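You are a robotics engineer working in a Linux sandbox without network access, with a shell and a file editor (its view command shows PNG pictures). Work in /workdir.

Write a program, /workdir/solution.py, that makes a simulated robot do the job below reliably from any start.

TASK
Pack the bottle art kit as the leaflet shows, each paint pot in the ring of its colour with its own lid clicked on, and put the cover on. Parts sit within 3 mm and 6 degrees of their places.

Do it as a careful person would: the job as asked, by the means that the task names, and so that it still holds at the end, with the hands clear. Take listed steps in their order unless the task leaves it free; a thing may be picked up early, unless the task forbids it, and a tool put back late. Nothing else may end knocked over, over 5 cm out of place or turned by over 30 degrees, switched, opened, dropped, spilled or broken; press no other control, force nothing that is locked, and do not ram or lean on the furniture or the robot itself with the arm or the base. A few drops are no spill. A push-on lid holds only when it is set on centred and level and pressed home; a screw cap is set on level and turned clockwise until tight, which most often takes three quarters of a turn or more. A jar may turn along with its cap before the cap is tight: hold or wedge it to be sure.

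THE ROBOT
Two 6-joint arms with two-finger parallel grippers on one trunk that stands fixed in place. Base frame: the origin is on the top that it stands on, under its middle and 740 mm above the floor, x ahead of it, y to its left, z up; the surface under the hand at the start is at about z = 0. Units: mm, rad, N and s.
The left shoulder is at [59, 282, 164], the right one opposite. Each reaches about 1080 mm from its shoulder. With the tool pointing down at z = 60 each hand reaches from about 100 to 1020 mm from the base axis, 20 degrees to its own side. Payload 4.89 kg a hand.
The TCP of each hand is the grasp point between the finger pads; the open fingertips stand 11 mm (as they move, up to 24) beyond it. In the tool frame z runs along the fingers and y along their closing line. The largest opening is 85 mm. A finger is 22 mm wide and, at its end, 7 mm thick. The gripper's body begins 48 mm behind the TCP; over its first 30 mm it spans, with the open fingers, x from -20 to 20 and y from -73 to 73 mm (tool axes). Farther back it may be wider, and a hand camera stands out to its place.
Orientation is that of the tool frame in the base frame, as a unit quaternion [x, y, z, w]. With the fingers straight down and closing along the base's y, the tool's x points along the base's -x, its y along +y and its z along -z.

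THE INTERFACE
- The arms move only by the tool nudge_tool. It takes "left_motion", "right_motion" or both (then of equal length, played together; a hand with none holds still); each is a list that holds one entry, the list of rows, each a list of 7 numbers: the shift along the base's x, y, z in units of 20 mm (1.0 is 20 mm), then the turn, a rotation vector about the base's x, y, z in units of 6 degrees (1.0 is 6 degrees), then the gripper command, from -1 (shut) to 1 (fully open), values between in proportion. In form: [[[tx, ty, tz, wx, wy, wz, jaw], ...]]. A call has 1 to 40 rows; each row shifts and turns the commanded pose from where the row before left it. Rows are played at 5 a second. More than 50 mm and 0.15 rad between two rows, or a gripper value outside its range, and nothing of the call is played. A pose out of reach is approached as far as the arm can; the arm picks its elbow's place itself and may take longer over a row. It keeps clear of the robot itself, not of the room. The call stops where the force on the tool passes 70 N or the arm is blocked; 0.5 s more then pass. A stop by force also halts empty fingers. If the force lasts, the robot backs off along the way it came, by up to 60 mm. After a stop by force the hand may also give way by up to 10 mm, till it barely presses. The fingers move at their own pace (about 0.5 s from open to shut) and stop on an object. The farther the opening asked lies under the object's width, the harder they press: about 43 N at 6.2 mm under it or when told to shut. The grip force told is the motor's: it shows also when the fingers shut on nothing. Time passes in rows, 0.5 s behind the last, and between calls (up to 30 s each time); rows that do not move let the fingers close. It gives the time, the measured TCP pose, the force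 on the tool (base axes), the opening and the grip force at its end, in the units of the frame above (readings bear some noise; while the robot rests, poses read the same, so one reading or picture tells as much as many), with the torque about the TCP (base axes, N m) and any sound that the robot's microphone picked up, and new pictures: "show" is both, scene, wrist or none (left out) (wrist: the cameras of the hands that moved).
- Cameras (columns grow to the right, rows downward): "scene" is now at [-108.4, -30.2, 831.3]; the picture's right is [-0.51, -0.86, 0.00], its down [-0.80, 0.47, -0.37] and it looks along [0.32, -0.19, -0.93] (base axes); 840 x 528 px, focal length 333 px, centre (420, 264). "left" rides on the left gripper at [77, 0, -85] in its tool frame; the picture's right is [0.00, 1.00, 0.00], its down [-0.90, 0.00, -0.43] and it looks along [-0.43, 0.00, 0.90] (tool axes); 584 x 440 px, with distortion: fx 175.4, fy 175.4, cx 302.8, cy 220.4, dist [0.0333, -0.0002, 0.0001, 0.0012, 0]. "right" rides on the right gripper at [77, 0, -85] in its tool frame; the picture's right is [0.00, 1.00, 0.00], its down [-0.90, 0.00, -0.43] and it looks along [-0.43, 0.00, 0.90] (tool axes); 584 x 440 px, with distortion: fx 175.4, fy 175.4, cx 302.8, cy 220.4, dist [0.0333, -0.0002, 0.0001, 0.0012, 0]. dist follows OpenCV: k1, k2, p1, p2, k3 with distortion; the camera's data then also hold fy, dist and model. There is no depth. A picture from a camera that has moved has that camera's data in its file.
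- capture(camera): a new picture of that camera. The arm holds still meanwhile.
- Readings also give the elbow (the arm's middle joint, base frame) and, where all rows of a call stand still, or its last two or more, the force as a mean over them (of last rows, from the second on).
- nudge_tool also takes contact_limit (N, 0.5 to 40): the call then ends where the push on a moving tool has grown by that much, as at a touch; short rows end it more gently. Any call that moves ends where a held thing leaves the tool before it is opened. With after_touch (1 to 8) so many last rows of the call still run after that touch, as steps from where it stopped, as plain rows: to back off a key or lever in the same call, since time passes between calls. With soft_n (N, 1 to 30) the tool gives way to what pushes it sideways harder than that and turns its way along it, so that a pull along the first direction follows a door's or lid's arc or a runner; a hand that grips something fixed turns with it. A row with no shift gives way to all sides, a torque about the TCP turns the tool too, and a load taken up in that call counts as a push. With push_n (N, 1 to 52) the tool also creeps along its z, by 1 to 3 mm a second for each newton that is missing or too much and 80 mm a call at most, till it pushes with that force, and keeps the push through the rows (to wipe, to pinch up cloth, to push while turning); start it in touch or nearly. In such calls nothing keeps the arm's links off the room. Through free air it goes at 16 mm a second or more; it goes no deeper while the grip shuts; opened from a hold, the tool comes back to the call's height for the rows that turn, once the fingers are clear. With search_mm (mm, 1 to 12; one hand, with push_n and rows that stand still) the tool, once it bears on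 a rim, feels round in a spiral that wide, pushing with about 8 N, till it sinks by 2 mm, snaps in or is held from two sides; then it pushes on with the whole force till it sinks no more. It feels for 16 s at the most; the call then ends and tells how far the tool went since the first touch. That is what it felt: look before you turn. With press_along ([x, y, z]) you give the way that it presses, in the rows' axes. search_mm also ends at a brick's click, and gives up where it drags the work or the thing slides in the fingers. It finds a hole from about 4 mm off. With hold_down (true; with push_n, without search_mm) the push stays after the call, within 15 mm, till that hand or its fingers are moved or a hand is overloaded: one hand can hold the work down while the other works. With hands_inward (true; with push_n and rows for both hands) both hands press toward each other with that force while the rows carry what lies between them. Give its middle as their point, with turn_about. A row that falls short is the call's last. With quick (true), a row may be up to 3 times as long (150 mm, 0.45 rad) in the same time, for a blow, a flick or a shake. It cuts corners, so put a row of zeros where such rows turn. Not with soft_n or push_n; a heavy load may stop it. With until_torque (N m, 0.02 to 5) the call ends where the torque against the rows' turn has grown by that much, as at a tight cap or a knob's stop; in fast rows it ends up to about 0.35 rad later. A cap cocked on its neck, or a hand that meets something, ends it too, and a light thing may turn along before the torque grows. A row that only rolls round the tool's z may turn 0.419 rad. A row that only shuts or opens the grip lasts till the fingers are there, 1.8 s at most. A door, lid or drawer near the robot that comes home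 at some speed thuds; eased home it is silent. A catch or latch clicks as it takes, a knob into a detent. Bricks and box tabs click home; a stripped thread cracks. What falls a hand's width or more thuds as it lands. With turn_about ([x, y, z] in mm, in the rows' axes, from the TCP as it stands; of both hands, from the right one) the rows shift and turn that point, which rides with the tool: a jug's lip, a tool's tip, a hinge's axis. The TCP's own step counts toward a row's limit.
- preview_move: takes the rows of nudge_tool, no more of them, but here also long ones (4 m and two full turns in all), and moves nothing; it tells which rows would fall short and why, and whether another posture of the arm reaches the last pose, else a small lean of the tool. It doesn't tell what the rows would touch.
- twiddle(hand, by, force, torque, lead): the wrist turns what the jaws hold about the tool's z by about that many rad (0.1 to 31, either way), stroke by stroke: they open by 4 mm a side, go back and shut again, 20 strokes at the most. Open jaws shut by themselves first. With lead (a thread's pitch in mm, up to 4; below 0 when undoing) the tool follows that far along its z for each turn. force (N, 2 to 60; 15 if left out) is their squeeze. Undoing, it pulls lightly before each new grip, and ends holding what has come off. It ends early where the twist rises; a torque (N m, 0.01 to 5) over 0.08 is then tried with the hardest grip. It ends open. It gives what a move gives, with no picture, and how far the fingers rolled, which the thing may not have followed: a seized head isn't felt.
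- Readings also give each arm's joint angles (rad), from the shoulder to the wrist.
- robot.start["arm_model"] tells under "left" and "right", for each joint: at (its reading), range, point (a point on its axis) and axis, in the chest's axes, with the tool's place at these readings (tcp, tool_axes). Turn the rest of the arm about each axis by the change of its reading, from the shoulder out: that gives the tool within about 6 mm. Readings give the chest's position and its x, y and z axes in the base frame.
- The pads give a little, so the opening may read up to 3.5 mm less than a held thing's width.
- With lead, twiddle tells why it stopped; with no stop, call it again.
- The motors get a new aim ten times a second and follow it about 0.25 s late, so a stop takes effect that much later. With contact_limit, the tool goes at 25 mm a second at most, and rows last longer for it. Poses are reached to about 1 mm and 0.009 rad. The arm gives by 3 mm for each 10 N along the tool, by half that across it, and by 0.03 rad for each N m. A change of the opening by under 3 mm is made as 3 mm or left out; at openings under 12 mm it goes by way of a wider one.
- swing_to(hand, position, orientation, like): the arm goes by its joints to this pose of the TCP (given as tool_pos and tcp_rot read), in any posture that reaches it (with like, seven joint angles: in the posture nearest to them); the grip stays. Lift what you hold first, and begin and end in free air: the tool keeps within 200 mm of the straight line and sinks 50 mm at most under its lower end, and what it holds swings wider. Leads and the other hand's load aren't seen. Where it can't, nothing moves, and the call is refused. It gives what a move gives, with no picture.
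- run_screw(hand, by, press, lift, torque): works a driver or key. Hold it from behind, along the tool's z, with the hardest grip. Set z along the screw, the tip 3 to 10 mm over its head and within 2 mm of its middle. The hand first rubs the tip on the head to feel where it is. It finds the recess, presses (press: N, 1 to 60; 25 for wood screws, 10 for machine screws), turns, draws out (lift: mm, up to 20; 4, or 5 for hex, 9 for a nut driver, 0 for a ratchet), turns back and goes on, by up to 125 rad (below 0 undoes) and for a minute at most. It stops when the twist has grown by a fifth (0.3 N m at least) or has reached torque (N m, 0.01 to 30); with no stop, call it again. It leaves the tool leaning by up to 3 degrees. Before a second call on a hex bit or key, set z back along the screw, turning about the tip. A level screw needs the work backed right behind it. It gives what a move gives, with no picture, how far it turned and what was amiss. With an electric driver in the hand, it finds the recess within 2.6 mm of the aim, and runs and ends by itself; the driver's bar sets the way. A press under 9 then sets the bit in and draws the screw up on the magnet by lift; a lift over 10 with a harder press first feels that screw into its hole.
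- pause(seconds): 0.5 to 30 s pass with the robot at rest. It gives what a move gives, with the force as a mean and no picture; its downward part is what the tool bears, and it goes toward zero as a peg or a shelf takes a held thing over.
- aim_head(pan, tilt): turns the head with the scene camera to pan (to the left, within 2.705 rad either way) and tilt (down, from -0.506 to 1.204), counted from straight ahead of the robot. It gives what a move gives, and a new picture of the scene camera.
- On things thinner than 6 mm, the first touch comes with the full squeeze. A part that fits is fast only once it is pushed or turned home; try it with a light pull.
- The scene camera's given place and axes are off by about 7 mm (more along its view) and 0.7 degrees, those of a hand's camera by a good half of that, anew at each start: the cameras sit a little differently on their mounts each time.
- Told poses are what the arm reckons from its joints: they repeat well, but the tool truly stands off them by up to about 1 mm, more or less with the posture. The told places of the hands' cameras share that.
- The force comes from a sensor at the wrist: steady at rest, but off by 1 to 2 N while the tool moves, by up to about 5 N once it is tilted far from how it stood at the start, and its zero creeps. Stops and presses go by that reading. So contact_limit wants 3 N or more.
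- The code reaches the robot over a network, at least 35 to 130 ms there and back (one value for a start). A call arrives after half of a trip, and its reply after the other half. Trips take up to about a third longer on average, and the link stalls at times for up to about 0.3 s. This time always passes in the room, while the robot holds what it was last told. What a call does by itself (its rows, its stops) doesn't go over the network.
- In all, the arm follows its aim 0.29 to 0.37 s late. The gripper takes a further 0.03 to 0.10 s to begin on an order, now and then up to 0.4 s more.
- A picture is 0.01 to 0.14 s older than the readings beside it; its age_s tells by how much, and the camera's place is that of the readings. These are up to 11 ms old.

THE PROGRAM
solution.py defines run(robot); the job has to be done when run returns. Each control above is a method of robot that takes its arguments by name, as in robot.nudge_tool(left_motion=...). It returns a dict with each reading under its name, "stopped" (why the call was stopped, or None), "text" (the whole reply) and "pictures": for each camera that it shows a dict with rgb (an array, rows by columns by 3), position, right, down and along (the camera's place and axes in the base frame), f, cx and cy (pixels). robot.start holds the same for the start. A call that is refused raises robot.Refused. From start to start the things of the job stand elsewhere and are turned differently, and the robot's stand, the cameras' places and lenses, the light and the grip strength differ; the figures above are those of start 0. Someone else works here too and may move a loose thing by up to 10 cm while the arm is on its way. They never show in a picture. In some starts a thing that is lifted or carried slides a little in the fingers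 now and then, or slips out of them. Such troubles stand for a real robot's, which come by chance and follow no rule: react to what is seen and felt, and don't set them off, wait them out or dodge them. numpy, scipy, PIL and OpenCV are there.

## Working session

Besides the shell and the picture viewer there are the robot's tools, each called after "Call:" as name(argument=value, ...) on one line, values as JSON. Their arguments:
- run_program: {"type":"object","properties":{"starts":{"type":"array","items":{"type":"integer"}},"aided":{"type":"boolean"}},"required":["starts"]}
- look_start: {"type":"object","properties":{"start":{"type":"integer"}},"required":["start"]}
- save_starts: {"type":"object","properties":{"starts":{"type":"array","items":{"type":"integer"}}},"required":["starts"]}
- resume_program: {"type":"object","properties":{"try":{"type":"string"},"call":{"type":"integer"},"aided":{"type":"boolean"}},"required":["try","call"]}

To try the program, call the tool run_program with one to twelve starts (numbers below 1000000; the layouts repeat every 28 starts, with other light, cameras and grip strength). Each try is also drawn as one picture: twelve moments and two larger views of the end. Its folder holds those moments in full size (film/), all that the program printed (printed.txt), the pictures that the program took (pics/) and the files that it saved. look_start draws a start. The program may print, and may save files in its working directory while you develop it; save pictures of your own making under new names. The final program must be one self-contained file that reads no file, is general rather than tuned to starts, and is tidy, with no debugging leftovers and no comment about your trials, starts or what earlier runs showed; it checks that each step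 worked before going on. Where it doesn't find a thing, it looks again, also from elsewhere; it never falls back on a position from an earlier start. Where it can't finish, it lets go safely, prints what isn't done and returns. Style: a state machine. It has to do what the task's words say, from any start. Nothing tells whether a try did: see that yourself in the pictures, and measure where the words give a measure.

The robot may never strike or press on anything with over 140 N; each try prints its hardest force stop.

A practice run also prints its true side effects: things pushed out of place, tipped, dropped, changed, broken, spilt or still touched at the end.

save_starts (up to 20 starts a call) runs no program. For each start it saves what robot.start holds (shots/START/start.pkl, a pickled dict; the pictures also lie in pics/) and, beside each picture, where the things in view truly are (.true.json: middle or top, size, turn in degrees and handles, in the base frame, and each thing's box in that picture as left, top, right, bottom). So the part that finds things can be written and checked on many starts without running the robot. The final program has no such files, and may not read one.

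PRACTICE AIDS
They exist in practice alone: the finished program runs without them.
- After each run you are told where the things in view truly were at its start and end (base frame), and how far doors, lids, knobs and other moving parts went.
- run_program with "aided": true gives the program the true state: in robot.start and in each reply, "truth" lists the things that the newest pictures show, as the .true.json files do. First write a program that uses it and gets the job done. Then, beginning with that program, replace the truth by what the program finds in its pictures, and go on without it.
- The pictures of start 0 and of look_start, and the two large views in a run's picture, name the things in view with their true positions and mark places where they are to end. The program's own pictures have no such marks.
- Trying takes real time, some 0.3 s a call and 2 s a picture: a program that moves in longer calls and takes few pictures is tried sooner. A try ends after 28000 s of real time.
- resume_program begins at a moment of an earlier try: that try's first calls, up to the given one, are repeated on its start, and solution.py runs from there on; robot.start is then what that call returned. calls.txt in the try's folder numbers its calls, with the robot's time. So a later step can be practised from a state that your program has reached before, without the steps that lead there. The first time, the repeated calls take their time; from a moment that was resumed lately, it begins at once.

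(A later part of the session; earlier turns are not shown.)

```bash
cd /workdir && cat src/p1_geom.py src/p2_kit.py
```

```text
import itertools
from collections import Counter

import cv2
import numpy as np
from scipy.ndimage import gaussian_filter1d
from scipy.optimize import least_squares
from scipy.spatial.transform import Rotation

# ---------------------------------------------------------------------------
# Poses: 4 x 4 matrices, lengths in mm
# ---------------------------------------------------------------------------
X, Y, Z = np.eye(3)
DEG = np.pi / 180


def unit(v):
    return v / np.maximum(np.linalg.norm(v, axis=-1, keepdims=True), 1e-9)


def shift(*v):
    pose = np.eye(4)
    pose[:3, 3] = np.ravel(v)
    return pose


def turn(rotvec):
    pose = np.eye(4)
    pose[:3, :3] = cv2.Rodrigues(np.array(rotvec, float))[0]
    return pose


def rotvec_of(pose):
    return Rotation.from_matrix(pose[..., :3, :3]).as_rotvec()


def angle_of(pose):
    return np.linalg.norm(rotvec_of(pose), axis=-1)


def inverse(pose):
    return np.linalg.inv(pose)


def carry(pose, points):
    """Points given in the frame `pose` (or in several), in the outer frame."""
    points = np.asarray(points, float)
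    if pose.ndim == 2:
        return points @ pose[:3, :3].T + pose[:3, 3]
    return points @ pose[:, :3, :3].transpose(0, 2, 1) + pose[:, None, :3, 3]


def swing(a, b):
    """The smallest turn that takes direction a to direction b."""
    axis = np.cross(a, b)
    if np.linalg.norm(axis) < 1e-9:
        axis = np.cross(a, X if abs(a[0]) < 0.9 else Y) * 1e-6
    return turn(unit(axis) * angle_between(a, b))


def angle_between(a, b):
    return np.arctan2(np.linalg.norm(np.cross(a, b)), np.dot(a, b))


def tilt_of(pose):
    return angle_between(pose[:3, 2], Z)


def yaw_of(pose):
    return np.arctan2(pose[1, 0], pose[0, 0])


def gap(a, b):
    return np.linalg.norm(a[:3, 3] - b[:3, 3])


def circle(radius, z=0.0, count=40, centre=(0, 0)):
    angle = np.arange(count) * 2 * np.pi / count
    return np.column_stack([centre[0] + radius * np.cos(angle),
                            centre[1] + radius * np.sin(angle), np.full(count, z)])


DOWN = turn(np.pi * Y)      # tool pointing down, its camera toward the robot


class Solid:
    """A box, or with round=True a cylinder along its z: what has to be kept clear of."""

    def __init__(self, pose, half, round=False):
        self.pose, self.half, self.round = pose, np.array(half, float), round

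    def at(self, pose):
        return Solid(pose @ self.pose, self.half, self.round)

    def distance(self, points):
        q = np.abs((points - self.pose[:3, 3]) @ self.pose[:3, :3])
        if self.round:
            q = np.stack([np.hypot(q[..., 0], q[..., 1]), q[..., 2]], -1) - self.half[1:]
        else:
            q = q - self.half
        return np.linalg.norm(np.maximum(q, 0), axis=-1) + np.minimum(q.max(-1), 0)

    def corners(self):
        if self.round:
            local = np.vstack([circle(self.half[0], z, 16) for z in (-self.half[2], self.half[2])])
        else:
            local = np.array(list(itertools.product((-1, 1), repeat=3))) * self.half
        return carry(self.pose, local)

    def skin(self, spacing=25.0):
        """Points spread over the surface."""
        steps = [np.linspace(-h, h, int(2 * h / spacing) + 2) for h in self.half]
        if self.round:
            local = np.vstack([circle(self.half[0], z, 12) for z in steps[2]])
        else:
            local = np.array(list(itertools.product(*steps)))
            local = local[np.isclose(np.abs(local), self.half).sum(1) >= 2]
        return carry(self.pose, local)


def box(low, high):
    low, high = np.array(low, float), np.array(high, float)
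    return Solid(shift((low + high) / 2), (high - low) / 2)


def rod(a, b, radius):
    a, b = np.array(a, float), np.array(b, float)
    return Solid(shift((a + b) / 2) @ swing(Z, b - a), (radius, radius, np.linalg.norm(b - a) / 2), True)


# ---------------------------------------------------------------------------
# The robot: kinematics and shape of the right arm (the left is its mirror image)
# ---------------------------------------------------------------------------
SHOULDER = np.array([60.0, -420.0, 164.0])
UPPER_ARM, FOREARM, WRIST_LINK, HAND_LENGTH, WRIST_OFFSET = 425.0, 392.0, 100.0, 242.0, 134.0
CHAIN = [(shift(SHOULDER), Z), (np.eye(4), Y), (shift(0, 0, UPPER_ARM), Y),         # way to each joint, and its axis
         (shift(0, 7, FOREARM) @ turn(90 * DEG * Y), -Y), (shift(0, WRIST_OFFSET - 7, WRIST_LINK), -Z),
         (shift(0, HAND_LENGTH, 0) @ turn(90 * DEG * Y) @ turn(-90 * DEG * X), Z)]
JOINT_LOW = np.array([-2.9, -1.6, 0.25, -1.1, 0.3, -2.98])
JOINT_HIGH = np.array([2.9, 1.9, 2.8, 4.7, 2.84, 2.98])
PARKED = np.array([90, 0, 20, 20, 90, 0]) * DEG
MIRROR = np.diag([1.0, -1.0, 1.0, 1.0])
CAMERA_AT = np.array([77.0, 0.0, -85.0])
FULL_OPENING = 85.0


def link_frames(q):
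    """Forward kinematics: for rows of joint angles, the base's frame and that behind each joint. The last is the tool's."""
    frames = [np.tile(np.eye(4), (len(q), 1, 1))]
    for (way, axis), angles in zip(CHAIN, q.T):
        joint = frames[0].copy()
        joint[:, :3, :3] = Rotation.from_rotvec(np.outer(angles, axis)).as_matrix()
        frames.append(frames[-1] @ way @ joint)
    return frames


def joints_for(tools):
    """Inverse kinematics in the elbow-up posture; NaN where a pose is out of reach."""
    x, axis = tools[:, :3, 0], tools[:, :3, 2]
    last = tools[:, :3, 3] - HAND_LENGTH * axis - SHOULDER
    with np.errstate(invalid='ignore'):
        q1 = np.arctan2(last[:, 1], last[:, 0]) - np.arcsin(WRIST_OFFSET / np.hypot(last[:, 0], last[:, 1]))
        ahead = np.outer(np.cos(q1), X) + np.outer(np.sin(q1), Y)
        q5 = np.arccos((axis * np.cross(Z, ahead)).sum(1))
        pitch = np.arctan2(-(axis * ahead).sum(1), -axis[:, 2])
        link = np.cos(pitch)[:, None] * ahead - np.outer(np.sin(pitch), Z)
        first = last - WRIST_LINK * link
        out, up = (first * ahead).sum(1), first[:, 2]
        q3 = np.arccos((out ** 2 + up ** 2 - UPPER_ARM ** 2 - FOREARM ** 2) / (2 * UPPER_ARM * FOREARM))
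    q2 = np.arctan2(out, up) - np.arctan2(FOREARM * np.sin(q3), UPPER_ARM + FOREARM * np.cos(q3))
    q6 = np.arctan2((np.cross(x, link) * axis).sum(1), -(link * x).sum(1))
    return np.column_stack([q1, q2, q3, q2 + q3 - pitch, q5, q6])


# The robot as the arm's controller keeps it apart from itself: capsules (frame, start, end, radius).
STAND = [(0, (0, 0, 0), (0, 0, 26), 52), (0, (0, 0, 0), (0, 0, 81), 32), (0, (-2, 0, 103), (-75, 0, 409), 18),
         (0, (-86, 0, 419), (-100, 0, 900), 18), (0, (64, 412, 42), (43, 427, 175), 87),
         (0, (53, 446, 160), (-82, 414, 187), 75), (0, (-84, 428, 164), (-81, 426, 589), 54)]
BASE = [(0, (73, -415, 35), (50, -421, 190), 86)]
UPPER = [(1, (0, 56, 13), (0, 134, -2), 69), (2, (0, 135, -6), (0, 152, 384), 82)]
ELBOW = [(3, (0, 18, -6), (0, 124, 7), 64)]
LOWER = [(3, (0, -14, 12), (0, 18, 414), 49)]
WRIST = [(4, (0, -17, 11), (0, 116, -9), 49), (4, (0, 143, -37), (0, 145, 104), 21), (5, (0, -31, 0), (0, 90, 0), 37)]
HAND = [(6, (0, 0, -129), (-9, 0, -101), 47), (6, (0, -60, -47), (0, 60, -47), 19),
        (6, (0, -46, 0), (0, 46, 0), 12), (6, (49, 0, -110), (80, 0, -98), 17)]
KEPT_APART = [(UPPER[1:] + ELBOW + LOWER + WRIST + HAND, STAND), (WRIST + HAND, BASE + UPPER), (LOWER, BASE), (HAND, LOWER)]


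def capsules_at(frames, capsules):
    """Starts, spans and radii of the capsules."""
    ends = np.stack([carry(frames[frame], (start, end)) for frame, start, end, _ in capsules], 1)
    return ends[:, :, 0], ends[:, :, 1] - ends[:, :, 0], np.array([capsule[3] for capsule in capsules], float)


def room_between(first, second):
    """The least distance between two sets of capsules, for each pose."""
    u, v, w = first[1][:, :, None], second[1][:, None], first[0][:, :, None] - second[0][:, None]
    uu, uv, vv, uw, vw = ((a * b).sum(-1) for a, b in ((u, u), (u, v), (v, v), (u, w), (v, w)))
    s = np.clip((uv * vw - vv * uw) / np.maximum(uu * vv - uv ** 2, 1e-6), 0, 1)
    t = np.clip((uv * s + vw) / vv, 0, 1)
    s = np.clip((uv * t - uw) / np.maximum(uu, 1e-6), 0, 1)
    return (np.linalg.norm(w + s[..., None] * u - t[..., None] * v, axis=-1) - first[2][:, None] - second[2]).min((1, 2))


def bare_links(frames, capsules):
    """The links with their true thickness."""
    starts, spans, radii = capsules_at(frames, capsules)
    return starts, spans, np.clip(radii, 44, 62)


def fingertip(opening):
    """How far the fingertips stand beyond the TCP."""
    return float(np.interp(opening, [0, 15, 30, 46, 60, 85], [23.8, 24.2, 23.3, 21.4, 18.9, 11.0]))


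def hand_balls(opening):
    """The gripper and its camera as balls (x, y, z, radius) in the tool frame."""
    tip, half = fingertip(opening), opening / 2
    finger = [(x, half + y, tip - back, 0) for x in (-11, -4, 4, 11)
              for y, back in ((0, 0), (7.5, 0), (0, 9), (7.5, 9), (0, 19), (8.5, 19), (14, 30), (23, 41))]
    finger += [(x, half + 25, tip - back, 8) for x in (-7, 7) for back in (51, 68)]
    finger += [(0, 56, -80, 15), (10, 28, -58, 12), (-10, 28, -58, 12)]
    body = [(0, 0, -68, 22), (0, 0, -100, 39), (0, 0, -125, 40), (-34, 0, -119, 23), (85, 0, -97, 23), (55, 0, -118, 18)]
    return np.array(finger + [(x, -y, z, r) for x, y, z, r in finger] + body, float)


TABLE = box((-1500, -1500, -100), (1500, 1500, 0))
ROBOT_BODY = [rod((0, 0, 0), (0, 0, 42), 50), rod((0, 0, 0), (0, 0, 100), 30), box((-130, -28, 78), (73, 28, 102)),
              rod((-15, 0, 100), (-83, 0, 390), 27), rod((-83, 0, 390), (-100, 0, 900), 30),
              rod((60, -420, 0), (60, -420, 225), 68), rod((60, 420, 0), (60, 420, 235), 76),
              rod((60, 420, 164), (-140, 420, 164), 62)]


class Space:
    """Tells how much room the arm, the hand and its load have.

    fixed: the room's fixtures; loose: what the hand has to pass; refused: poses that the arm would not take.
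    """

    def __init__(self, fixed, loose, refused):
        self.fixed, self.loose, self.refused = fixed, loose, refused

    def arm_room(self, tools, opening, load=None):
        """Spare room toward the robot itself and the fixtures; negative where a pose won't do."""
        q = joints_for(tools)
        room = np.full(len(q), -1e3)
        valid = ((q > JOINT_LOW) & (q < JOINT_HIGH)).all(1)
        if valid.any():
            frames, tools = link_frames(q[valid]), tools[valid]
            rooms = [room_between(capsules_at(frames, a), capsules_at(frames, b)) - 4 for a, b in KEPT_APART]
            starts, spans, radii = bare_links(frames, ELBOW + LOWER + WRIST)
            arm = starts[:, None] + np.linspace(0, 1, 6)[:, None, None] * spans[:, None]
            hand, hand_radii = self.hand_points(tools, opening)
            rooms += [(solid.distance(arm) - radii).min((1, 2)) - 12 for solid in self.fixed + [TABLE.at(shift(0, 0, 15))]]
            rooms += [(solid.distance(hand) - hand_radii).min(1) - 5 for solid in self.fixed + ROBOT_BODY]
            rooms += [np.linalg.norm(tools[:, :3, 3] - pose[:3, 3], axis=1) + 150 * angle_of(tools @ inverse(pose)) - 25
                      for pose in self.refused]
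            if load is not None:
                held = carry(tools, load)
                rooms += [solid.distance(held).min(1) - 4 for solid in self.fixed + ROBOT_BODY]
                rooms += [room_between((held, 0 * held, np.zeros(len(load))), bare_links(frames, UPPER + LOWER)) - 6]
            room[valid] = np.min(rooms, 0)
        return room

    def hand_room(self, tools, opening, load=None):
        """Distance from the hand and its load to the nearest loose thing or surface."""
        points, radii = self.hand_points(tools, opening)
        if load is not None:
            points, radii = np.concatenate([points, carry(tools, load)], 1), np.append(radii, np.zeros(len(load)))
        middle = (points.max((0, 1)) + points.min((0, 1))) / 2
        reach = np.linalg.norm(points - middle, axis=-1).max() + 60
        rooms = [(solid.distance(points) - radii).min(1) for solid in self.loose if solid.distance(middle) < reach]
        return np.min(rooms + [np.full(len(tools), 60.0)], 0)

    @staticmethod
    def hand_points(tools, opening):
        balls = hand_balls(opening)
        return carry(tools, balls[:, :3]), balls[:, 3]


def blend(a, b, extra_turns=0, step=15.0, turn_step=0.06):
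    """Poses from a to b: straight, turning about the vertical, with the lean carried along in the hand's frame."""
    def split(tool):
        x, y, z, w = Rotation.from_matrix((tool @ DOWN.T)[:3, :3]).as_quat()
        yaw = 2 * np.arctan2(z, w)
        return yaw, rotvec_of(turn(-yaw * Z) @ tool @ DOWN.T)
    (yaw_a, lean_a), (yaw_b, lean_b) = split(a), split(b)
    roll = (yaw_b - yaw_a + np.pi) % (2 * np.pi) - np.pi + 2 * np.pi * extra_turns
    count = int(max(gap(a, b) / step, np.hypot(roll, np.linalg.norm(lean_b - lean_a)) / turn_step)) + 1
    share = np.linspace(0, 1, count + 1)[:, None]
    tools = np.tile(np.eye(4), (count + 1, 1, 1))
    turned = Rotation.from_rotvec((yaw_a + share * roll) * Z) * Rotation.from_rotvec(lean_a + share * (lean_b - lean_a))
    tools[:, :3, :3] = turned.as_matrix() @ DOWN[:3, :3]
    tools[:, :3, 3] = a[:3, 3] + share * (b[:3, 3] - a[:3, 3])
    return tools


# ---------------------------------------------------------------------------
# The kit. Round parts have their axis along their z, the others lie along their x.
# ---------------------------------------------------------------------------
BOARD_TOP = 9.0
RACK_HEIGHT = 10.0          # of a brush in its rack above the board
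FOAM_TOP = 21.0             # above the case's foot; the case's frame lies in the foam's top
WELL_DEPTH, POCKET_DEPTH, BRUSH_REST = 12.0, 7.0, 10.7
WELLS = {'green': (-1, 51), 'yellow': (-48, 51), 'blue': (-95, 51),
         'black': (-1, 5), 'white': (-48, 5), 'red': (-95, 5)}
DAUBER_HOLE, POCKET = (42, 28), (90, 21)
BRUSH_LINES = {'purple': -60, 'orange': -34}
LID_SEAT = 22.8             # of a lid's rim above the foot of its pot


class Kind:
    """Shape of a part and how to take hold of it.

    pinch: points that may lie between the pads; beyond: how far the fingertips reach past them;
    leans: angles between the fingers and the part's z, the best first; spins: turns about z that
    leave the part's place the same; entry: how far above its place it meets that place's rim;
    drop: how far it may slide into its place by itself.
    """

    def __init__(self, name, solids, width=0.0, pinch=(), beyond=0.0, leans=(), spins=24, entry=WELL_DEPTH, drop=0.0):
        self.name, self.solids, self.width, self.entry, self.drop = name, solids, width, entry, drop
        self.round = spins > 2
        self.spins = [turn(k * 2 * np.pi / spins * Z) for k in range(spins)]
        self.skin = np.vstack([solid.skin() for solid in solids])
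        self.middle = (self.skin.max(0) + self.skin.min(0)) / 2
        self.grasps, self.grasp_costs = [], []
        for point, lean, sign, less in itertools.product(pinch, leans, (1, -1), (0, 2.5)):
            if sign > 0 or lean % 180:
                for spin in self.spins if self.round else (np.eye(4), turn(np.pi * Z)):
                    self.grasps.append(shift(point) @ spin @ turn(sign * lean * DEG * Y) @ DOWN
                                       @ shift(0, 0, beyond - less - fingertip(width)))
                    self.grasp_costs.append(min(abs(lean - leans[0]), 45) / 6 + 1.6 * less + (point != pinch[0]))
        self.grasps, self.grasp_costs = np.array(self.grasps), np.array(self.grasp_costs)


def drum(radius, low, high):
    return rod((0, 0, low), (0, 0, high), radius)


ANY_LEAN = (0, 15, 30, 45, 60, 75, 90, 120)
POT = Kind('pot', [drum(14, 0, 22), drum(12, 22, 30)], 28, [(0, 0, 16)], 4.5, ANY_LEAN, drop=6)
LID = Kind('lid', [drum(15.5, 0, 11)], 31, [(0, 0, 6)], 3.8, (0, 12, 24, 36, 48, 60, 90), entry=7.2, drop=1)
DAUBER = Kind('dauber', [drum(13, 0, 18), drum(7, 18, 40)], 14, [(0, 0, 30)], 7, ANY_LEAN, drop=2)
BRUSH = Kind('brush', [drum(5, -79.5, 79.5)], 10, [(0, 0, -5), (0, 0, -20), (0, 0, 10)], 6, (90, 75, 105, 60, 120), entry=7, drop=3.5)
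BOTTLE = Kind('bottle', [box((-46, -23, 0), (23, 23, 19)), rod((23, 0, 9.5), (46, 0, 9.5), 9)],
              45, [(-4, 0, 9.5)], 4, (0, 15), spins=1, entry=POCKET_DEPTH, drop=4.5)
COVER = Kind('cover', [box((-124.5, -79.5, 0), (124.5, 79.5, 54)), box((-30, -8, 54), (30, 8, 72))],
             16, [(0, 0, 64)], 6, (0, 12), spins=2, drop=1)
CASE = Kind('case', [box((-126, -81, -FOAM_TOP), (126, 81, -WELL_DEPTH)), box((-120, -75, -WELL_DEPTH), (120, 75, 0))]
            + [box((x - 4, -74, 0), (x + 4, -20, 13)) for x in (-40, 40)], spins=1)


class Part:
    """A thing of the kit, where it was last seen, and its place in the case."""

    def __init__(self, kind, colour, place=None):
        self.kind, self.colour, self.place = kind, colour, place
        self.pose = None
        self.packed = False
        self.home = False           # heard to click, or felt to be all the way down
        self.missed_at = []         # where it was taken to be and was not

    def __str__(self):
        return f'{self.colour} {self.kind.name}'

    def solids(self):
        return [] if self.pose is None else [solid.at(self.pose) for solid in self.kind.solids]

    def middle(self):
        return carry(self.pose, self.kind.middle)


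def leaflet_order():
    """The parts in the order in which the leaflet packs them."""
    parts = []
    for row in (('green', 'yellow', 'blue'), ('black', 'white', 'red')):
        parts += [Part(POT, colour, shift(*WELLS[colour], -WELL_DEPTH)) for colour in row]
        parts += [Part(LID, colour, shift(*WELLS[colour], LID_SEAT - WELL_DEPTH)) for colour in row]
    parts.append(Part(DAUBER, 'sponge', shift(*DAUBER_HOLE, -WELL_DEPTH)))
    parts.append(Part(BOTTLE, 'white', shift(*POCKET, -POCKET_DEPTH) @ turn(90 * DEG * Z)))
    parts += [Part(BRUSH, colour, shift(5, y, BRUSH_REST) @ turn(90 * DEG * Y)) for colour, y in BRUSH_LINES.items()]
    parts.append(Part(COVER, 'clear', shift(0, 0, -WELL_DEPTH)))
    return parts


# The work place, in the frame of the board: its origin lies under the middle of the board's far edge.
BOARD = box((-340, -430, -20), (0, 430, BOARD_TOP))
WORK_AREA = box((-640, -540, -10), (130, 540, 150))
LEAFLET_WIDTH, LEAFLET_LEAN = 434.0, turn(33 * DEG * Y)
LEAFLET = box((0, -LEAFLET_WIDTH / 2 - 14, 0), (40, LEAFLET_WIDTH / 2 + 14, 310)).at(shift(2, 0, 0) @ LEAFLET_LEAN)
CLOTHS = [box((-340, 480, 0), (0, 700, 45)), box((-340, -700, 0), (0, -480, 45))]
WALLS = [box((228, -1500, 0), (400, 1500, 1500)), box((128, -1500, 430), (400, 1500, 900)),         # with the shelf
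         box((-1000, 715, 0), (400, 900, 1500))]


class World:
    """What is known of the things on the table."""

    def __init__(self):
        self.board = None
        self.fixtures = [solid.at(shift(482, 0, 0)) for solid in WALLS[:2]]
        self.case = Part(CASE, 'kit')
        self.parts = leaflet_order()
        self.racks = []
        self.refused = []
        self.surveyed = False
        self.offers = []  #DBG

    def part(self, kind, colour):
        return next(part for part in self.parts if part.kind is kind and part.colour == colour)

    def things(self):
        return [thing for thing in [self.case] + self.parts if thing.pose is not None]

    def set_board(self, board, leaflet_shift):
        self.board = board
        self.fixtures = [solid.at(board) for solid in WALLS + [LEAFLET.at(shift(leaflet_shift * Y))]]

    def set_case(self, pose):
        """What is packed goes along with the case."""
        for part in self.parts:
            if part.packed:
                part.pose = pose @ inverse(self.case.pose) @ part.pose
        self.case.pose = pose

    def ground(self, points, with_case=True):
        """Height of the table, the board or the case's foam under each point."""
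        on_board = (np.abs(carry(inverse(self.board @ BOARD.pose), points)[:, :2]) < BOARD.half[:2]).all(1)
        height = np.where(on_board, BOARD_TOP, 0.0)
        if with_case and self.case.pose is not None:
            local = carry(inverse(self.case.pose), points)
            height = np.where((np.abs(local[:, :2]) < (120, 75)).all(1), points[:, 2] - local[:, 2], height)
        return height

    def note_racks(self):
        """A brush that lies above the board lies in a rack."""
        for brush in self.things():
            if brush.kind is BRUSH and brush.pose[2, 3] > BOARD_TOP + RACK_HEIGHT:
                frame = shift(*brush.pose[:2, 3], BOARD_TOP) @ swing(X, unit(brush.pose[:3, 2] * (1, 1, 0)))
                self.racks += [box((x - 5, -12, 0), (x + 5, 12, 20)).at(frame) for x in (-45, 35)]

    def space(self, *without):
        if not self.surveyed:
            return Space(self.fixtures, [TABLE.at(shift(0, 0, 85))], self.refused)
        loose = [TABLE] + [solid.at(self.board) for solid in [BOARD] + CLOTHS] + self.racks
        loose += [solid for thing in self.things() if thing not in without for solid in thing.solids()]
        return Space(self.fixtures, loose, self.refused)

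    def offset(self, part):
        """How far the part is from its place: sideways and upward in mm, and in degrees."""
        place = self.case.pose @ part.place
        away = (part.middle() - carry(place, part.kind.middle)) @ self.case.pose[:3, :3]
        if part.kind.round:
            angle = angle_between(part.pose[:3, 2], place[:3, 2])
        else:
            angle = min(angle_of(inverse(place @ spin) @ part.pose) for spin in part.kind.spins)
        return np.hypot(*away[:2]), away[2], angle / DEG
```

```bash
cd /workdir && cat src/p3_plan.py src/p4_arm.py
```

```text
# ---------------------------------------------------------------------------
# Planning of grasps, placements and routes
# ---------------------------------------------------------------------------
LOOK_HEIGHT = 55.0          # of the hand above a grasp, for the last look
ABOVE_PLACE = 40.0          # of a part above its place, before it is let down


def raised(tool, height, along=Z):
    return shift(height * along) @ tool


def shortfall(room, wanted):
    return np.maximum(1 - room / wanted, 0)


def rate_columns(space, tools, alongs, heights, opening, load=None):
    """Cost of going straight in to each of the poses; infinite where something is in the way."""
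    stack = np.repeat(tools[:, None], len(heights), 1)
    stack[..., :3, 3] += np.array(heights)[:, None] * np.broadcast_to(alongs, (len(tools), 3))[:, None]
    cost = np.full(len(tools), np.inf)
    fits = np.flatnonzero(space.hand_room(stack[:, 0], opening) > 1)
    if len(fits):
        stack = stack[fits].reshape(-1, 4, 4)
        arm = space.arm_room(stack, opening, load).reshape(len(fits), -1).min(1)
        hand = space.hand_room(stack, opening).reshape(len(fits), -1)[:, 1:].min(1)
        cost[fits] = np.where((hand > 1) & (arm > 0), 5 * shortfall(hand, 6) + 3 * shortfall(arm, 25), np.inf)
    return cost


def hand_lean(tools):
    return np.arccos(np.clip(-tools[:, 2, 2], -1, 1)) / DEG


def plan_places(world, part, held, goal, surface, most_drop, near=None):
    """Ways to bring the part, held as `held`, to `goal` in the frame `surface`, best first.

    Each is (cost, tool pose with the part in its place, height above that at which to let go).
    """
    kind, up = part.kind, surface[:3, 2]
    tools = np.array([surface @ goal @ spin @ inverse(held) for spin in kind.spins])
    opening = kind.width + 5
    lowest = carry(inverse(surface) @ tools, hand_balls(opening)[:, :3])[..., 2].min(1)
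    drops = np.maximum(1.6 - lowest, 0)
    usable = drops <= most_drop
    if not usable.any():
        return []
    tools, drops = tools[usable], drops[usable]
    releases = np.array([raised(tool, drop, up) for tool, drop in zip(tools, drops)])
    cost = rate_columns(world.space(part), releases, up, (0, 4.5, 18, ABOVE_PLACE + 15), opening, carry(held, kind.skin))
    cost += drops / 3 + hand_lean(tools) / 15
    rings = carry(world.case.pose, (*np.mean(list(WELLS.values()), 0), 0))
    cost += np.linalg.norm(carry(tools, CAMERA_AT[None])[:, 0, :2] - rings[:2], axis=1) / 100
    if near is not None:
        cost += angle_of(tools @ inverse(near)) / DEG / 4
    return [(cost[i], tools[i], drops[i]) for i in np.argsort(cost) if np.isfinite(cost[i])]


class Pick:
    def __init__(self, cost, grasp, tool, along, opening):
        self.cost, self.grasp, self.tool, self.along, self.opening = cost, grasp, tool, along, opening


def plan_picks(world, part, tool_now):
    """The grasps that can be reached, best first."""
    kind, space = part.kind, world.space(part)
    tools = part.pose @ kind.grasps
    keep = (hand_lean(tools) < 70) & (np.abs(tools[:, 2, 1]) < 0.6) & np.isfinite(joints_for(tools)).all(1)
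    tools, grasps = tools[keep], kind.grasps[keep]
    if not keep.any():
        return []
    roll = np.abs(joints_for(tools)[:, 5] - joints_for(tool_now[None])[0, 5])
    base = kind.grasp_costs[keep] + 0.25 * roll + 5 * np.abs(tools[:, 2, 1])
    picks = []
    for spare, penalty in ((18, 0), (10, 1.5), (6, 3)):
        if len([pick for pick in picks if pick.cost < penalty + 2]) > 3:
            break
        for alongs, extra in ((-tools[:, :3, 2], 0), (np.tile(Z, (len(tools), 1)), 0.5)):
            cost = base + penalty + extra + rate_columns(space, tools, alongs, (0, 4.5, 18, 35, LOOK_HEIGHT), kind.width + spare)
            picks += [Pick(cost[i], grasps[i], tools[i], alongs[i], kind.width + spare) for i in np.flatnonzero(np.isfinite(cost))]
    return sorted(picks, key=lambda pick: pick.cost)


class Transfer:
    """A part's way to its place in the case or, if a spot is given, to that pose on the board."""

    def __init__(self, world, part, spot=None, most_drop=1.0):
        self.world, self.part, self.spot = world, part, spot
        self.most_drop = part.kind.drop if spot is None else most_drop
        self.entry = part.kind.entry if spot is None else 0.0
        self.pick = None

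    def surface(self):
        return self.world.case.pose if self.spot is None else shift(0, 0, BOARD_TOP)

    def goal(self):
        return self.world.case.pose @ self.part.place if self.spot is None else self.spot

    def places(self, held, near=None):
        surface = self.surface()
        return plan_places(self.world, self.part, held, inverse(surface) @ self.goal(), surface, self.most_drop, near)

    def plan(self, picks):
        """Chooses the pick that serves best for both ends; tells whether there is one."""
        best, costs = np.inf, {}
        for pick in picks:
            if pick.cost >= best:
                break
            held = inverse(pick.grasp)
            key = tuple(np.round(held[:3, 2 * self.part.kind.round:], 1).ravel() + 0.0)
            if key not in costs:
                costs[key] = min([cost for cost, _, _ in self.places(held)], default=np.inf)
            if pick.cost + costs[key] < best:
                best, self.pick = pick.cost + costs[key], pick
        return self.pick is not None


def standing(kind, yaw, tilt=0.0):
    """The attitude of a part that rests on the board with its middle above the origin."""
    attitude = turn(yaw * Z) @ turn(tilt * Y) @ shift(-kind.middle)
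    return raised(attitude, BOARD_TOP - carry(attitude, kind.skin)[:, 2].min())


def free_spots(world, part, attitude, near, room=30.0, apart=25.0):
    """Poses on the board at which the part has room around it, the nearest to `near` first."""
    spots = carry(world.board, [(x, y, 0) for x in range(-312, -22, 10) for y in range(-405, 406, 10)])
    others = [thing for thing in world.things() if thing is not part]
    skin = carry(attitude, part.kind.skin)
    solids = [solid for thing in others for solid in thing.solids()] + world.racks + world.fixtures + ROBOT_BODY
    cores = np.array([thing.middle() for thing in others] + [rack.pose[:3, 3] for rack in world.racks])
    rooms = [solid.distance(spots[:, None] + skin).min(1) for solid in solids]
    rooms += [solid.at(attitude).distance(cores - spots[:, None]).min(1) for solid in part.kind.solids]
    rooms = np.min(rooms, 0)
    cost = np.linalg.norm(spots[:, :2] - near[:2], axis=1) / 100 + 5 * shortfall(rooms, room)
    chosen = []
    for i in np.argsort(cost):
        if rooms[i] > 4 and all(np.linalg.norm(spots[i] - other) >= apart for other in chosen):
            chosen.append(spots[i])
            yield shift(spots[i]) @ attitude


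def handy_spots(world, part, lying_too=True):
    """Where to set a part down so as to take it anew: upright if it can stand, else lying."""
    kind, near = part.kind, np.array([300.0, part.pose[1, 3] / 2, 0])
    if kind is COVER:
        attitudes, near = [standing(kind, yaw_of(part.pose) + k * 30 * DEG) for k in (0, 1, -1, 3)], np.array([420.0, -400, 0])
    elif kind is BOTTLE:
        attitudes = [standing(kind, k * 90 * DEG) for k in range(4)]
    else:
        attitudes = [standing(kind, 0)] * (kind is not BRUSH)
        attitudes += [standing(kind, k * 90 * DEG, 90 * DEG) for k in range(4)] * (lying_too and kind is not LID)
    for attitude in attitudes:
        yield from itertools.islice(free_spots(world, part, attitude, near, 45, 50), 5)


def supposing(part, pose, question):
    """The answer to the question if the part were at the pose."""
    true_pose, part.pose = part.pose, pose
    try:
        return question()
    finally:
        part.pose = true_pose


def plan_transfer(world, part, tool, stages=2):
    """The next transfer that brings the part on toward its place, by way of the board if it must."""
    picks = plan_picks(world, part, tool)
    direct = Transfer(world, part)
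    if direct.plan(picks):
        return direct
    for spot in handy_spots(world, part, stages > 1) if picks and stages else ():
        staged = Transfer(world, part, spot)
        if staged.plan(picks) and supposing(part, spot, lambda: plan_transfer(world, part, tool, min(stages - 1, int(tilt_of(spot) > 1)))):
            return staged
    return None


def plan_clearing(world, part, tool):
    """A transfer that takes a loose neighbour out of the part's way."""
    def distance(other):
        return min(solid.distance(carry(part.pose, part.kind.skin)).min() for solid in other.solids())

    def opens_up():
        return plan_transfer(world, part, tool, 1)

    loose = [other for other in world.parts if other is not part and other.pose is not None and not other.packed]
    for other in sorted(loose, key=distance)[:3]:
        picks = plan_picks(world, other, tool)
        if picks and supposing(other, None, opens_up):
            lying = other.kind.round and tilt_of(other.pose) > 1
            attitude = standing(other.kind, np.arctan2(*other.pose[1::-1, 2 * lying]), 90 * DEG * lying)
            away = other.middle() + 25 * unit(other.middle() - part.middle())
            for spot in itertools.islice(free_spots(world, other, attitude, away, 8 if other.kind is COVER else 30, 15), 25):
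                clearing = Transfer(world, other, spot)
                if supposing(other, spot, lambda: plan_picks(world, part, tool) and opens_up()) and clearing.plan(picks):
                    return clearing
    return None


def finger_poses(world, point, leans, edge=0.0):
    """Poses of the hand with its shut fingertips at a point of the case, and their leans. Leaning, they are shifted by `edge`."""
    level = shift(point) @ turn(rotvec_of(world.case.pose))
    ways = list(itertools.product(POT.spins, leans))
    return (np.array([level @ spin @ turn(lean * DEG * Y) @ DOWN @ shift(edge * np.sign(lean), 0, -fingertip(0)) for spin, lean in ways]),
            np.array([abs(lean) for _, lean in ways]))


def plan_presses(world, part, tool_now):
    """Poses in which the shut fingers bear on the middle of the part's top, best first."""
    up = world.case.pose[:3, 2]
    top = part.middle() + up * ((carry(part.pose, part.kind.skin) - part.middle()) @ up).max()
    tools, leans = finger_poses(world, top, (0, 12, -12, 24, -24, 36, -36), edge=11)
    cost = rate_columns(world.space(part), tools, up, (0, 8, 30, LOOK_HEIGHT), 0) + angle_of(tools @ inverse(tool_now)) / DEG / 10 + leans / 4
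    return [tools[i] for i in np.argsort(cost) if np.isfinite(cost[i])]


def plan_drags(world, step, tool_now):
    """Poses in which the shut fingers stand in the case's middle well and can go on by `step`, best first."""
    tools, leans = finger_poses(world, carry(world.case.pose, (*WELLS['black'], -7.5)), (0, 8, -8, 16, -16))
    room = np.min([world.space().arm_room(shift(way) @ tools, 0) for way in (0 * Z, step, LOOK_HEIGHT * Z, step + LOOK_HEIGHT * Z)], 0)
    cost = 3 * shortfall(room, 15) + angle_of(tools @ inverse(tool_now)) / DEG / 60 + leans / 4
    return [tools[i] for i in np.argsort(cost) if room[i] > 0]


def plan_slide(world):
    """How to slide the case, if at all, so that the hand has room, better with some to spare, to put everything in and on."""
    def has_room(step):
        bare = World()
        bare.board, bare.fixtures, bare.surveyed, bare.case.pose = world.board, world.fixtures, True, shift(step) @ world.case.pose
        return all(any(Transfer(bare, part).places(inverse(grasp)) for grasp in part.kind.grasps[::3 + 21 * (part.kind in (POT, LID))])
                   for part in bare.parts[::-1] if part.kind is not DAUBER)

    others = [solid for part in world.parts if not part.packed for solid in part.solids()] + world.racks
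    outline = carry(world.case.pose, np.vstack([solid.skin(8) for solid in CASE.solids[:2]]))
    steps = [carry(turn(angle * DEG * Z), length * X) for length in (20, 30, 40) for angle in (0, 30, -30, 60, -60, 90, -90)]
    for spare in (8 * X, 0 * X):
        if has_room(-spare):
            return None
        for step in steps:
            if min(solid.distance(outline + step).min() for solid in others) > 6 and has_room(0.8 * step - spare):
                return step
    return None


def plan_route(space, start, goal, opening, load=None, margin=12.0):
    """Legs (end pose, extra turns) from start to goal, as low and direct as the room allows, or None."""
    ends = space.hand_room(np.array([start, goal]), opening, load)
    slack = min(space.arm_room(np.array([start, goal]), opening, load).min(), 0) - 0.5

    def clear(tools, wanted):
        return (space.arm_room(tools, opening, load).min() >= slack
                and space.hand_room(tools, opening, load).min() >= wanted
                and np.abs(np.diff(joints_for(tools), axis=0)).max() < 0.4)

    def across(a, b):
        for extra in (0, 1, -1):
            tools = blend(a, b, extra)
            if clear(tools, min(margin, space.hand_room(np.array([a, b]), opening, load).min() - 1)):
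                return b, extra

    def stations(a, b):
        for (x, y), share in itertools.product(((330, -150), (260, 60), (400, -330), (380, 120), (300, -560)),
                                               (0.5, 0.0, 1.0)):
            for extra in (0, 1, -1):
                tools = blend(a, b, extra)
                station = tools[int(share * (len(tools) - 1))].copy()
                station[:3, 3] = x, y, max(a[2, 3], b[2, 3])
                yield station

    for detour, rise in itertools.product((False, True), (0, 15, 35, 60, 100)):
        level = max(start[2, 3], goal[2, 3]) + rise
        a, b = raised(start, level - start[2, 3]), raised(goal, level - goal[2, 3])
        if rise == 0 and ends.min() >= 40:
            a, b = start, goal
        up, down = blend(start, a), blend(b, goal)
        if space.hand_room(np.array([a, b]), opening, load).min() < margin and gap(a, b) > 30:
            continue
        if not (clear(up, min(ends[0], margin) - 3) and clear(down, min(ends[1], margin) - 3)):
            continue
        for station in stations(a, b) if detour else [None]:
            legs = [across(a, b)] if station is None else [across(a, station)]
            if station is not None and legs[0] is not None:
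                legs.append(across(station, b))
            if all(leg is not None for leg in legs):
                return [(a, 0)] + legs + [(goal, 0)]
    return None


# ---------------------------------------------------------------------------
# Moving the arms
# ---------------------------------------------------------------------------
class Trouble(Exception):
    """A step did not work out; the state machine decides how to go on."""


class Stuck(Exception):
    """The job cannot be finished."""


class Arm:
    """The right arm, which does the work, and the parking of the left one."""

    def __init__(self, robot, refused):
        self.robot, self.reading, self.refused = robot, robot.start, refused
        self.opening = FULL_OPENING
        self.heard_click = False

    def pose(self, side='right'):
        rotvec = Rotation.from_quat(self.reading[f'{side}_tcp_rot']).as_rotvec()
        return shift(self.reading[f'{side}_tool_pos']) @ turn(rotvec)

    @property
    def width(self):
        return self.reading['right_gripper_width']

    @property
    def force(self):
        return np.array(self.reading['right_ft_force'])

    def play(self, tools, side='right', **options):
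        """Goes through the poses, one a row, and tells whether the call was stopped."""
        jaw = 2 * (self.opening if side == 'right' else FULL_OPENING) / FULL_OPENING - 1
        steps = np.diff(tools[:, :3, 3], axis=0) / 20
        turns = rotvec_of(tools[1:] @ inverse(tools[:-1])) / (6 * DEG)
        rows = np.column_stack([steps, turns, np.full(len(steps), jaw)]).tolist()
        for first in range(0, len(rows), 40):
            self.reading = self.robot.nudge_tool(**{f'{side}_motion': [rows[first:first + 40]]}, **options)
            self.heard_click |= any('heard' in line and ('snap' in line or 'click' in line) for line in self.reading['text'].splitlines())
            LOG('  call', REC.n, self.pose()[:3, 3], 'F', self.force, 'w', self.width, (self.reading['stopped'] or '')[:90], [l for l in self.reading['text'].splitlines() if 'heard' in l]) if self.reading['stopped'] or 'heard' in self.reading['text'] else 0  #DBG
            if self.reading['stopped'] or gap(self.pose(side), tools[min(first + 40, len(rows))]) > 20:
                break
        return bool(self.reading['stopped'])

    def fell_short(self, tools):
        """Tells whether the arm did not get to the last of the poses, and if so notes the one that it refused."""
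        misses = np.linalg.norm(tools[:, :3, 3] - self.pose()[:3, 3], axis=1) + 100 * angle_of(tools @ inverse(self.pose()))
        if misses[-1] < 3.5 + 0.3 * np.linalg.norm(self.force):
            return False
        self.refused.append(tools[min(misses.argmin() + 1, len(tools) - 1)])
        LOG('  SHORT', REC.n, misses[-1], self.refused[-1][:3, 3], joints_for(self.refused[-1][None])[0] / DEG)  #DBG
        return True

    def follow(self, legs, step=40.0):
        """Moves through free air along legs (end pose, extra turns), pausing for a row at each corner."""
        tools = [self.pose()]
        for end, extra_turns in legs:
            if gap(tools[-1], end) > 0.3 or angle_of(end @ inverse(tools[-1])) > 0.003:
                tools += list(blend(tools[-1], end, extra_turns, step, 0.14))[int(len(tools) == 1):]
        if len(tools) > 1:
            if self.play(np.array(tools)) and 'left the tool' in self.reading['stopped']:
                raise Trouble('the load has moved in the fingers')
            if self.fell_short(np.array(tools)):
                raise Trouble('the arm was held up on its way')

    def feel(self, stages, limit):
        """Moves through stages (end pose, mm a row), but no farther than a touch; tells whether it touched."""
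        tools = [self.pose()]
        for end, step in stages:
            tools += list(blend(tools[-1], end, 0, step, 0.05))[1:]
        touched = self.play(np.array(tools), contact_limit=limit)
        if not touched and self.fell_short(np.array(tools)):
            self.play(blend(self.pose(), tools[0], 0, 10))
            raise Trouble('the arm does not reach that far')
        return touched

    def stay(self, rows=1, **options):
        return self.play(np.array([self.pose()] * (rows + 1)), **options)

    def set_opening(self, opening):
        self.opening = opening
        self.stay()

    def withdraw(self, height, along=Z):
        """Draws back in a straight line, also out of a press."""
        goal = raised(self.pose(), height, along)
        for _ in range(3):
            self.play(blend(self.pose(), goal, 0, 14))
            if gap(self.pose(), goal) < 3:
                return
        raise Trouble('the hand does not come free')

    def park_left(self):
        """Draws the left arm back and folds it upright, out of the right one's way."""
        start = self.pose('left')
        drawn = shift(430 - start[0, 3], 0, 0) @ start
        first = joints_for((MIRROR @ drawn @ MIRROR)[None])[0]
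        upright = np.r_[first[0], PARKED[1:5], first[5]]
        joints = np.vstack([np.linspace(first, upright, 18), np.linspace(upright, PARKED, 18)[1:]])
        tools = np.concatenate([blend(start, drawn, step=40), MIRROR @ link_frames(joints)[-1] @ MIRROR])
        if self.play(tools, 'left') or gap(self.pose('left'), tools[-1]) > 40:
            raise Trouble('the left arm could not be parked')
```

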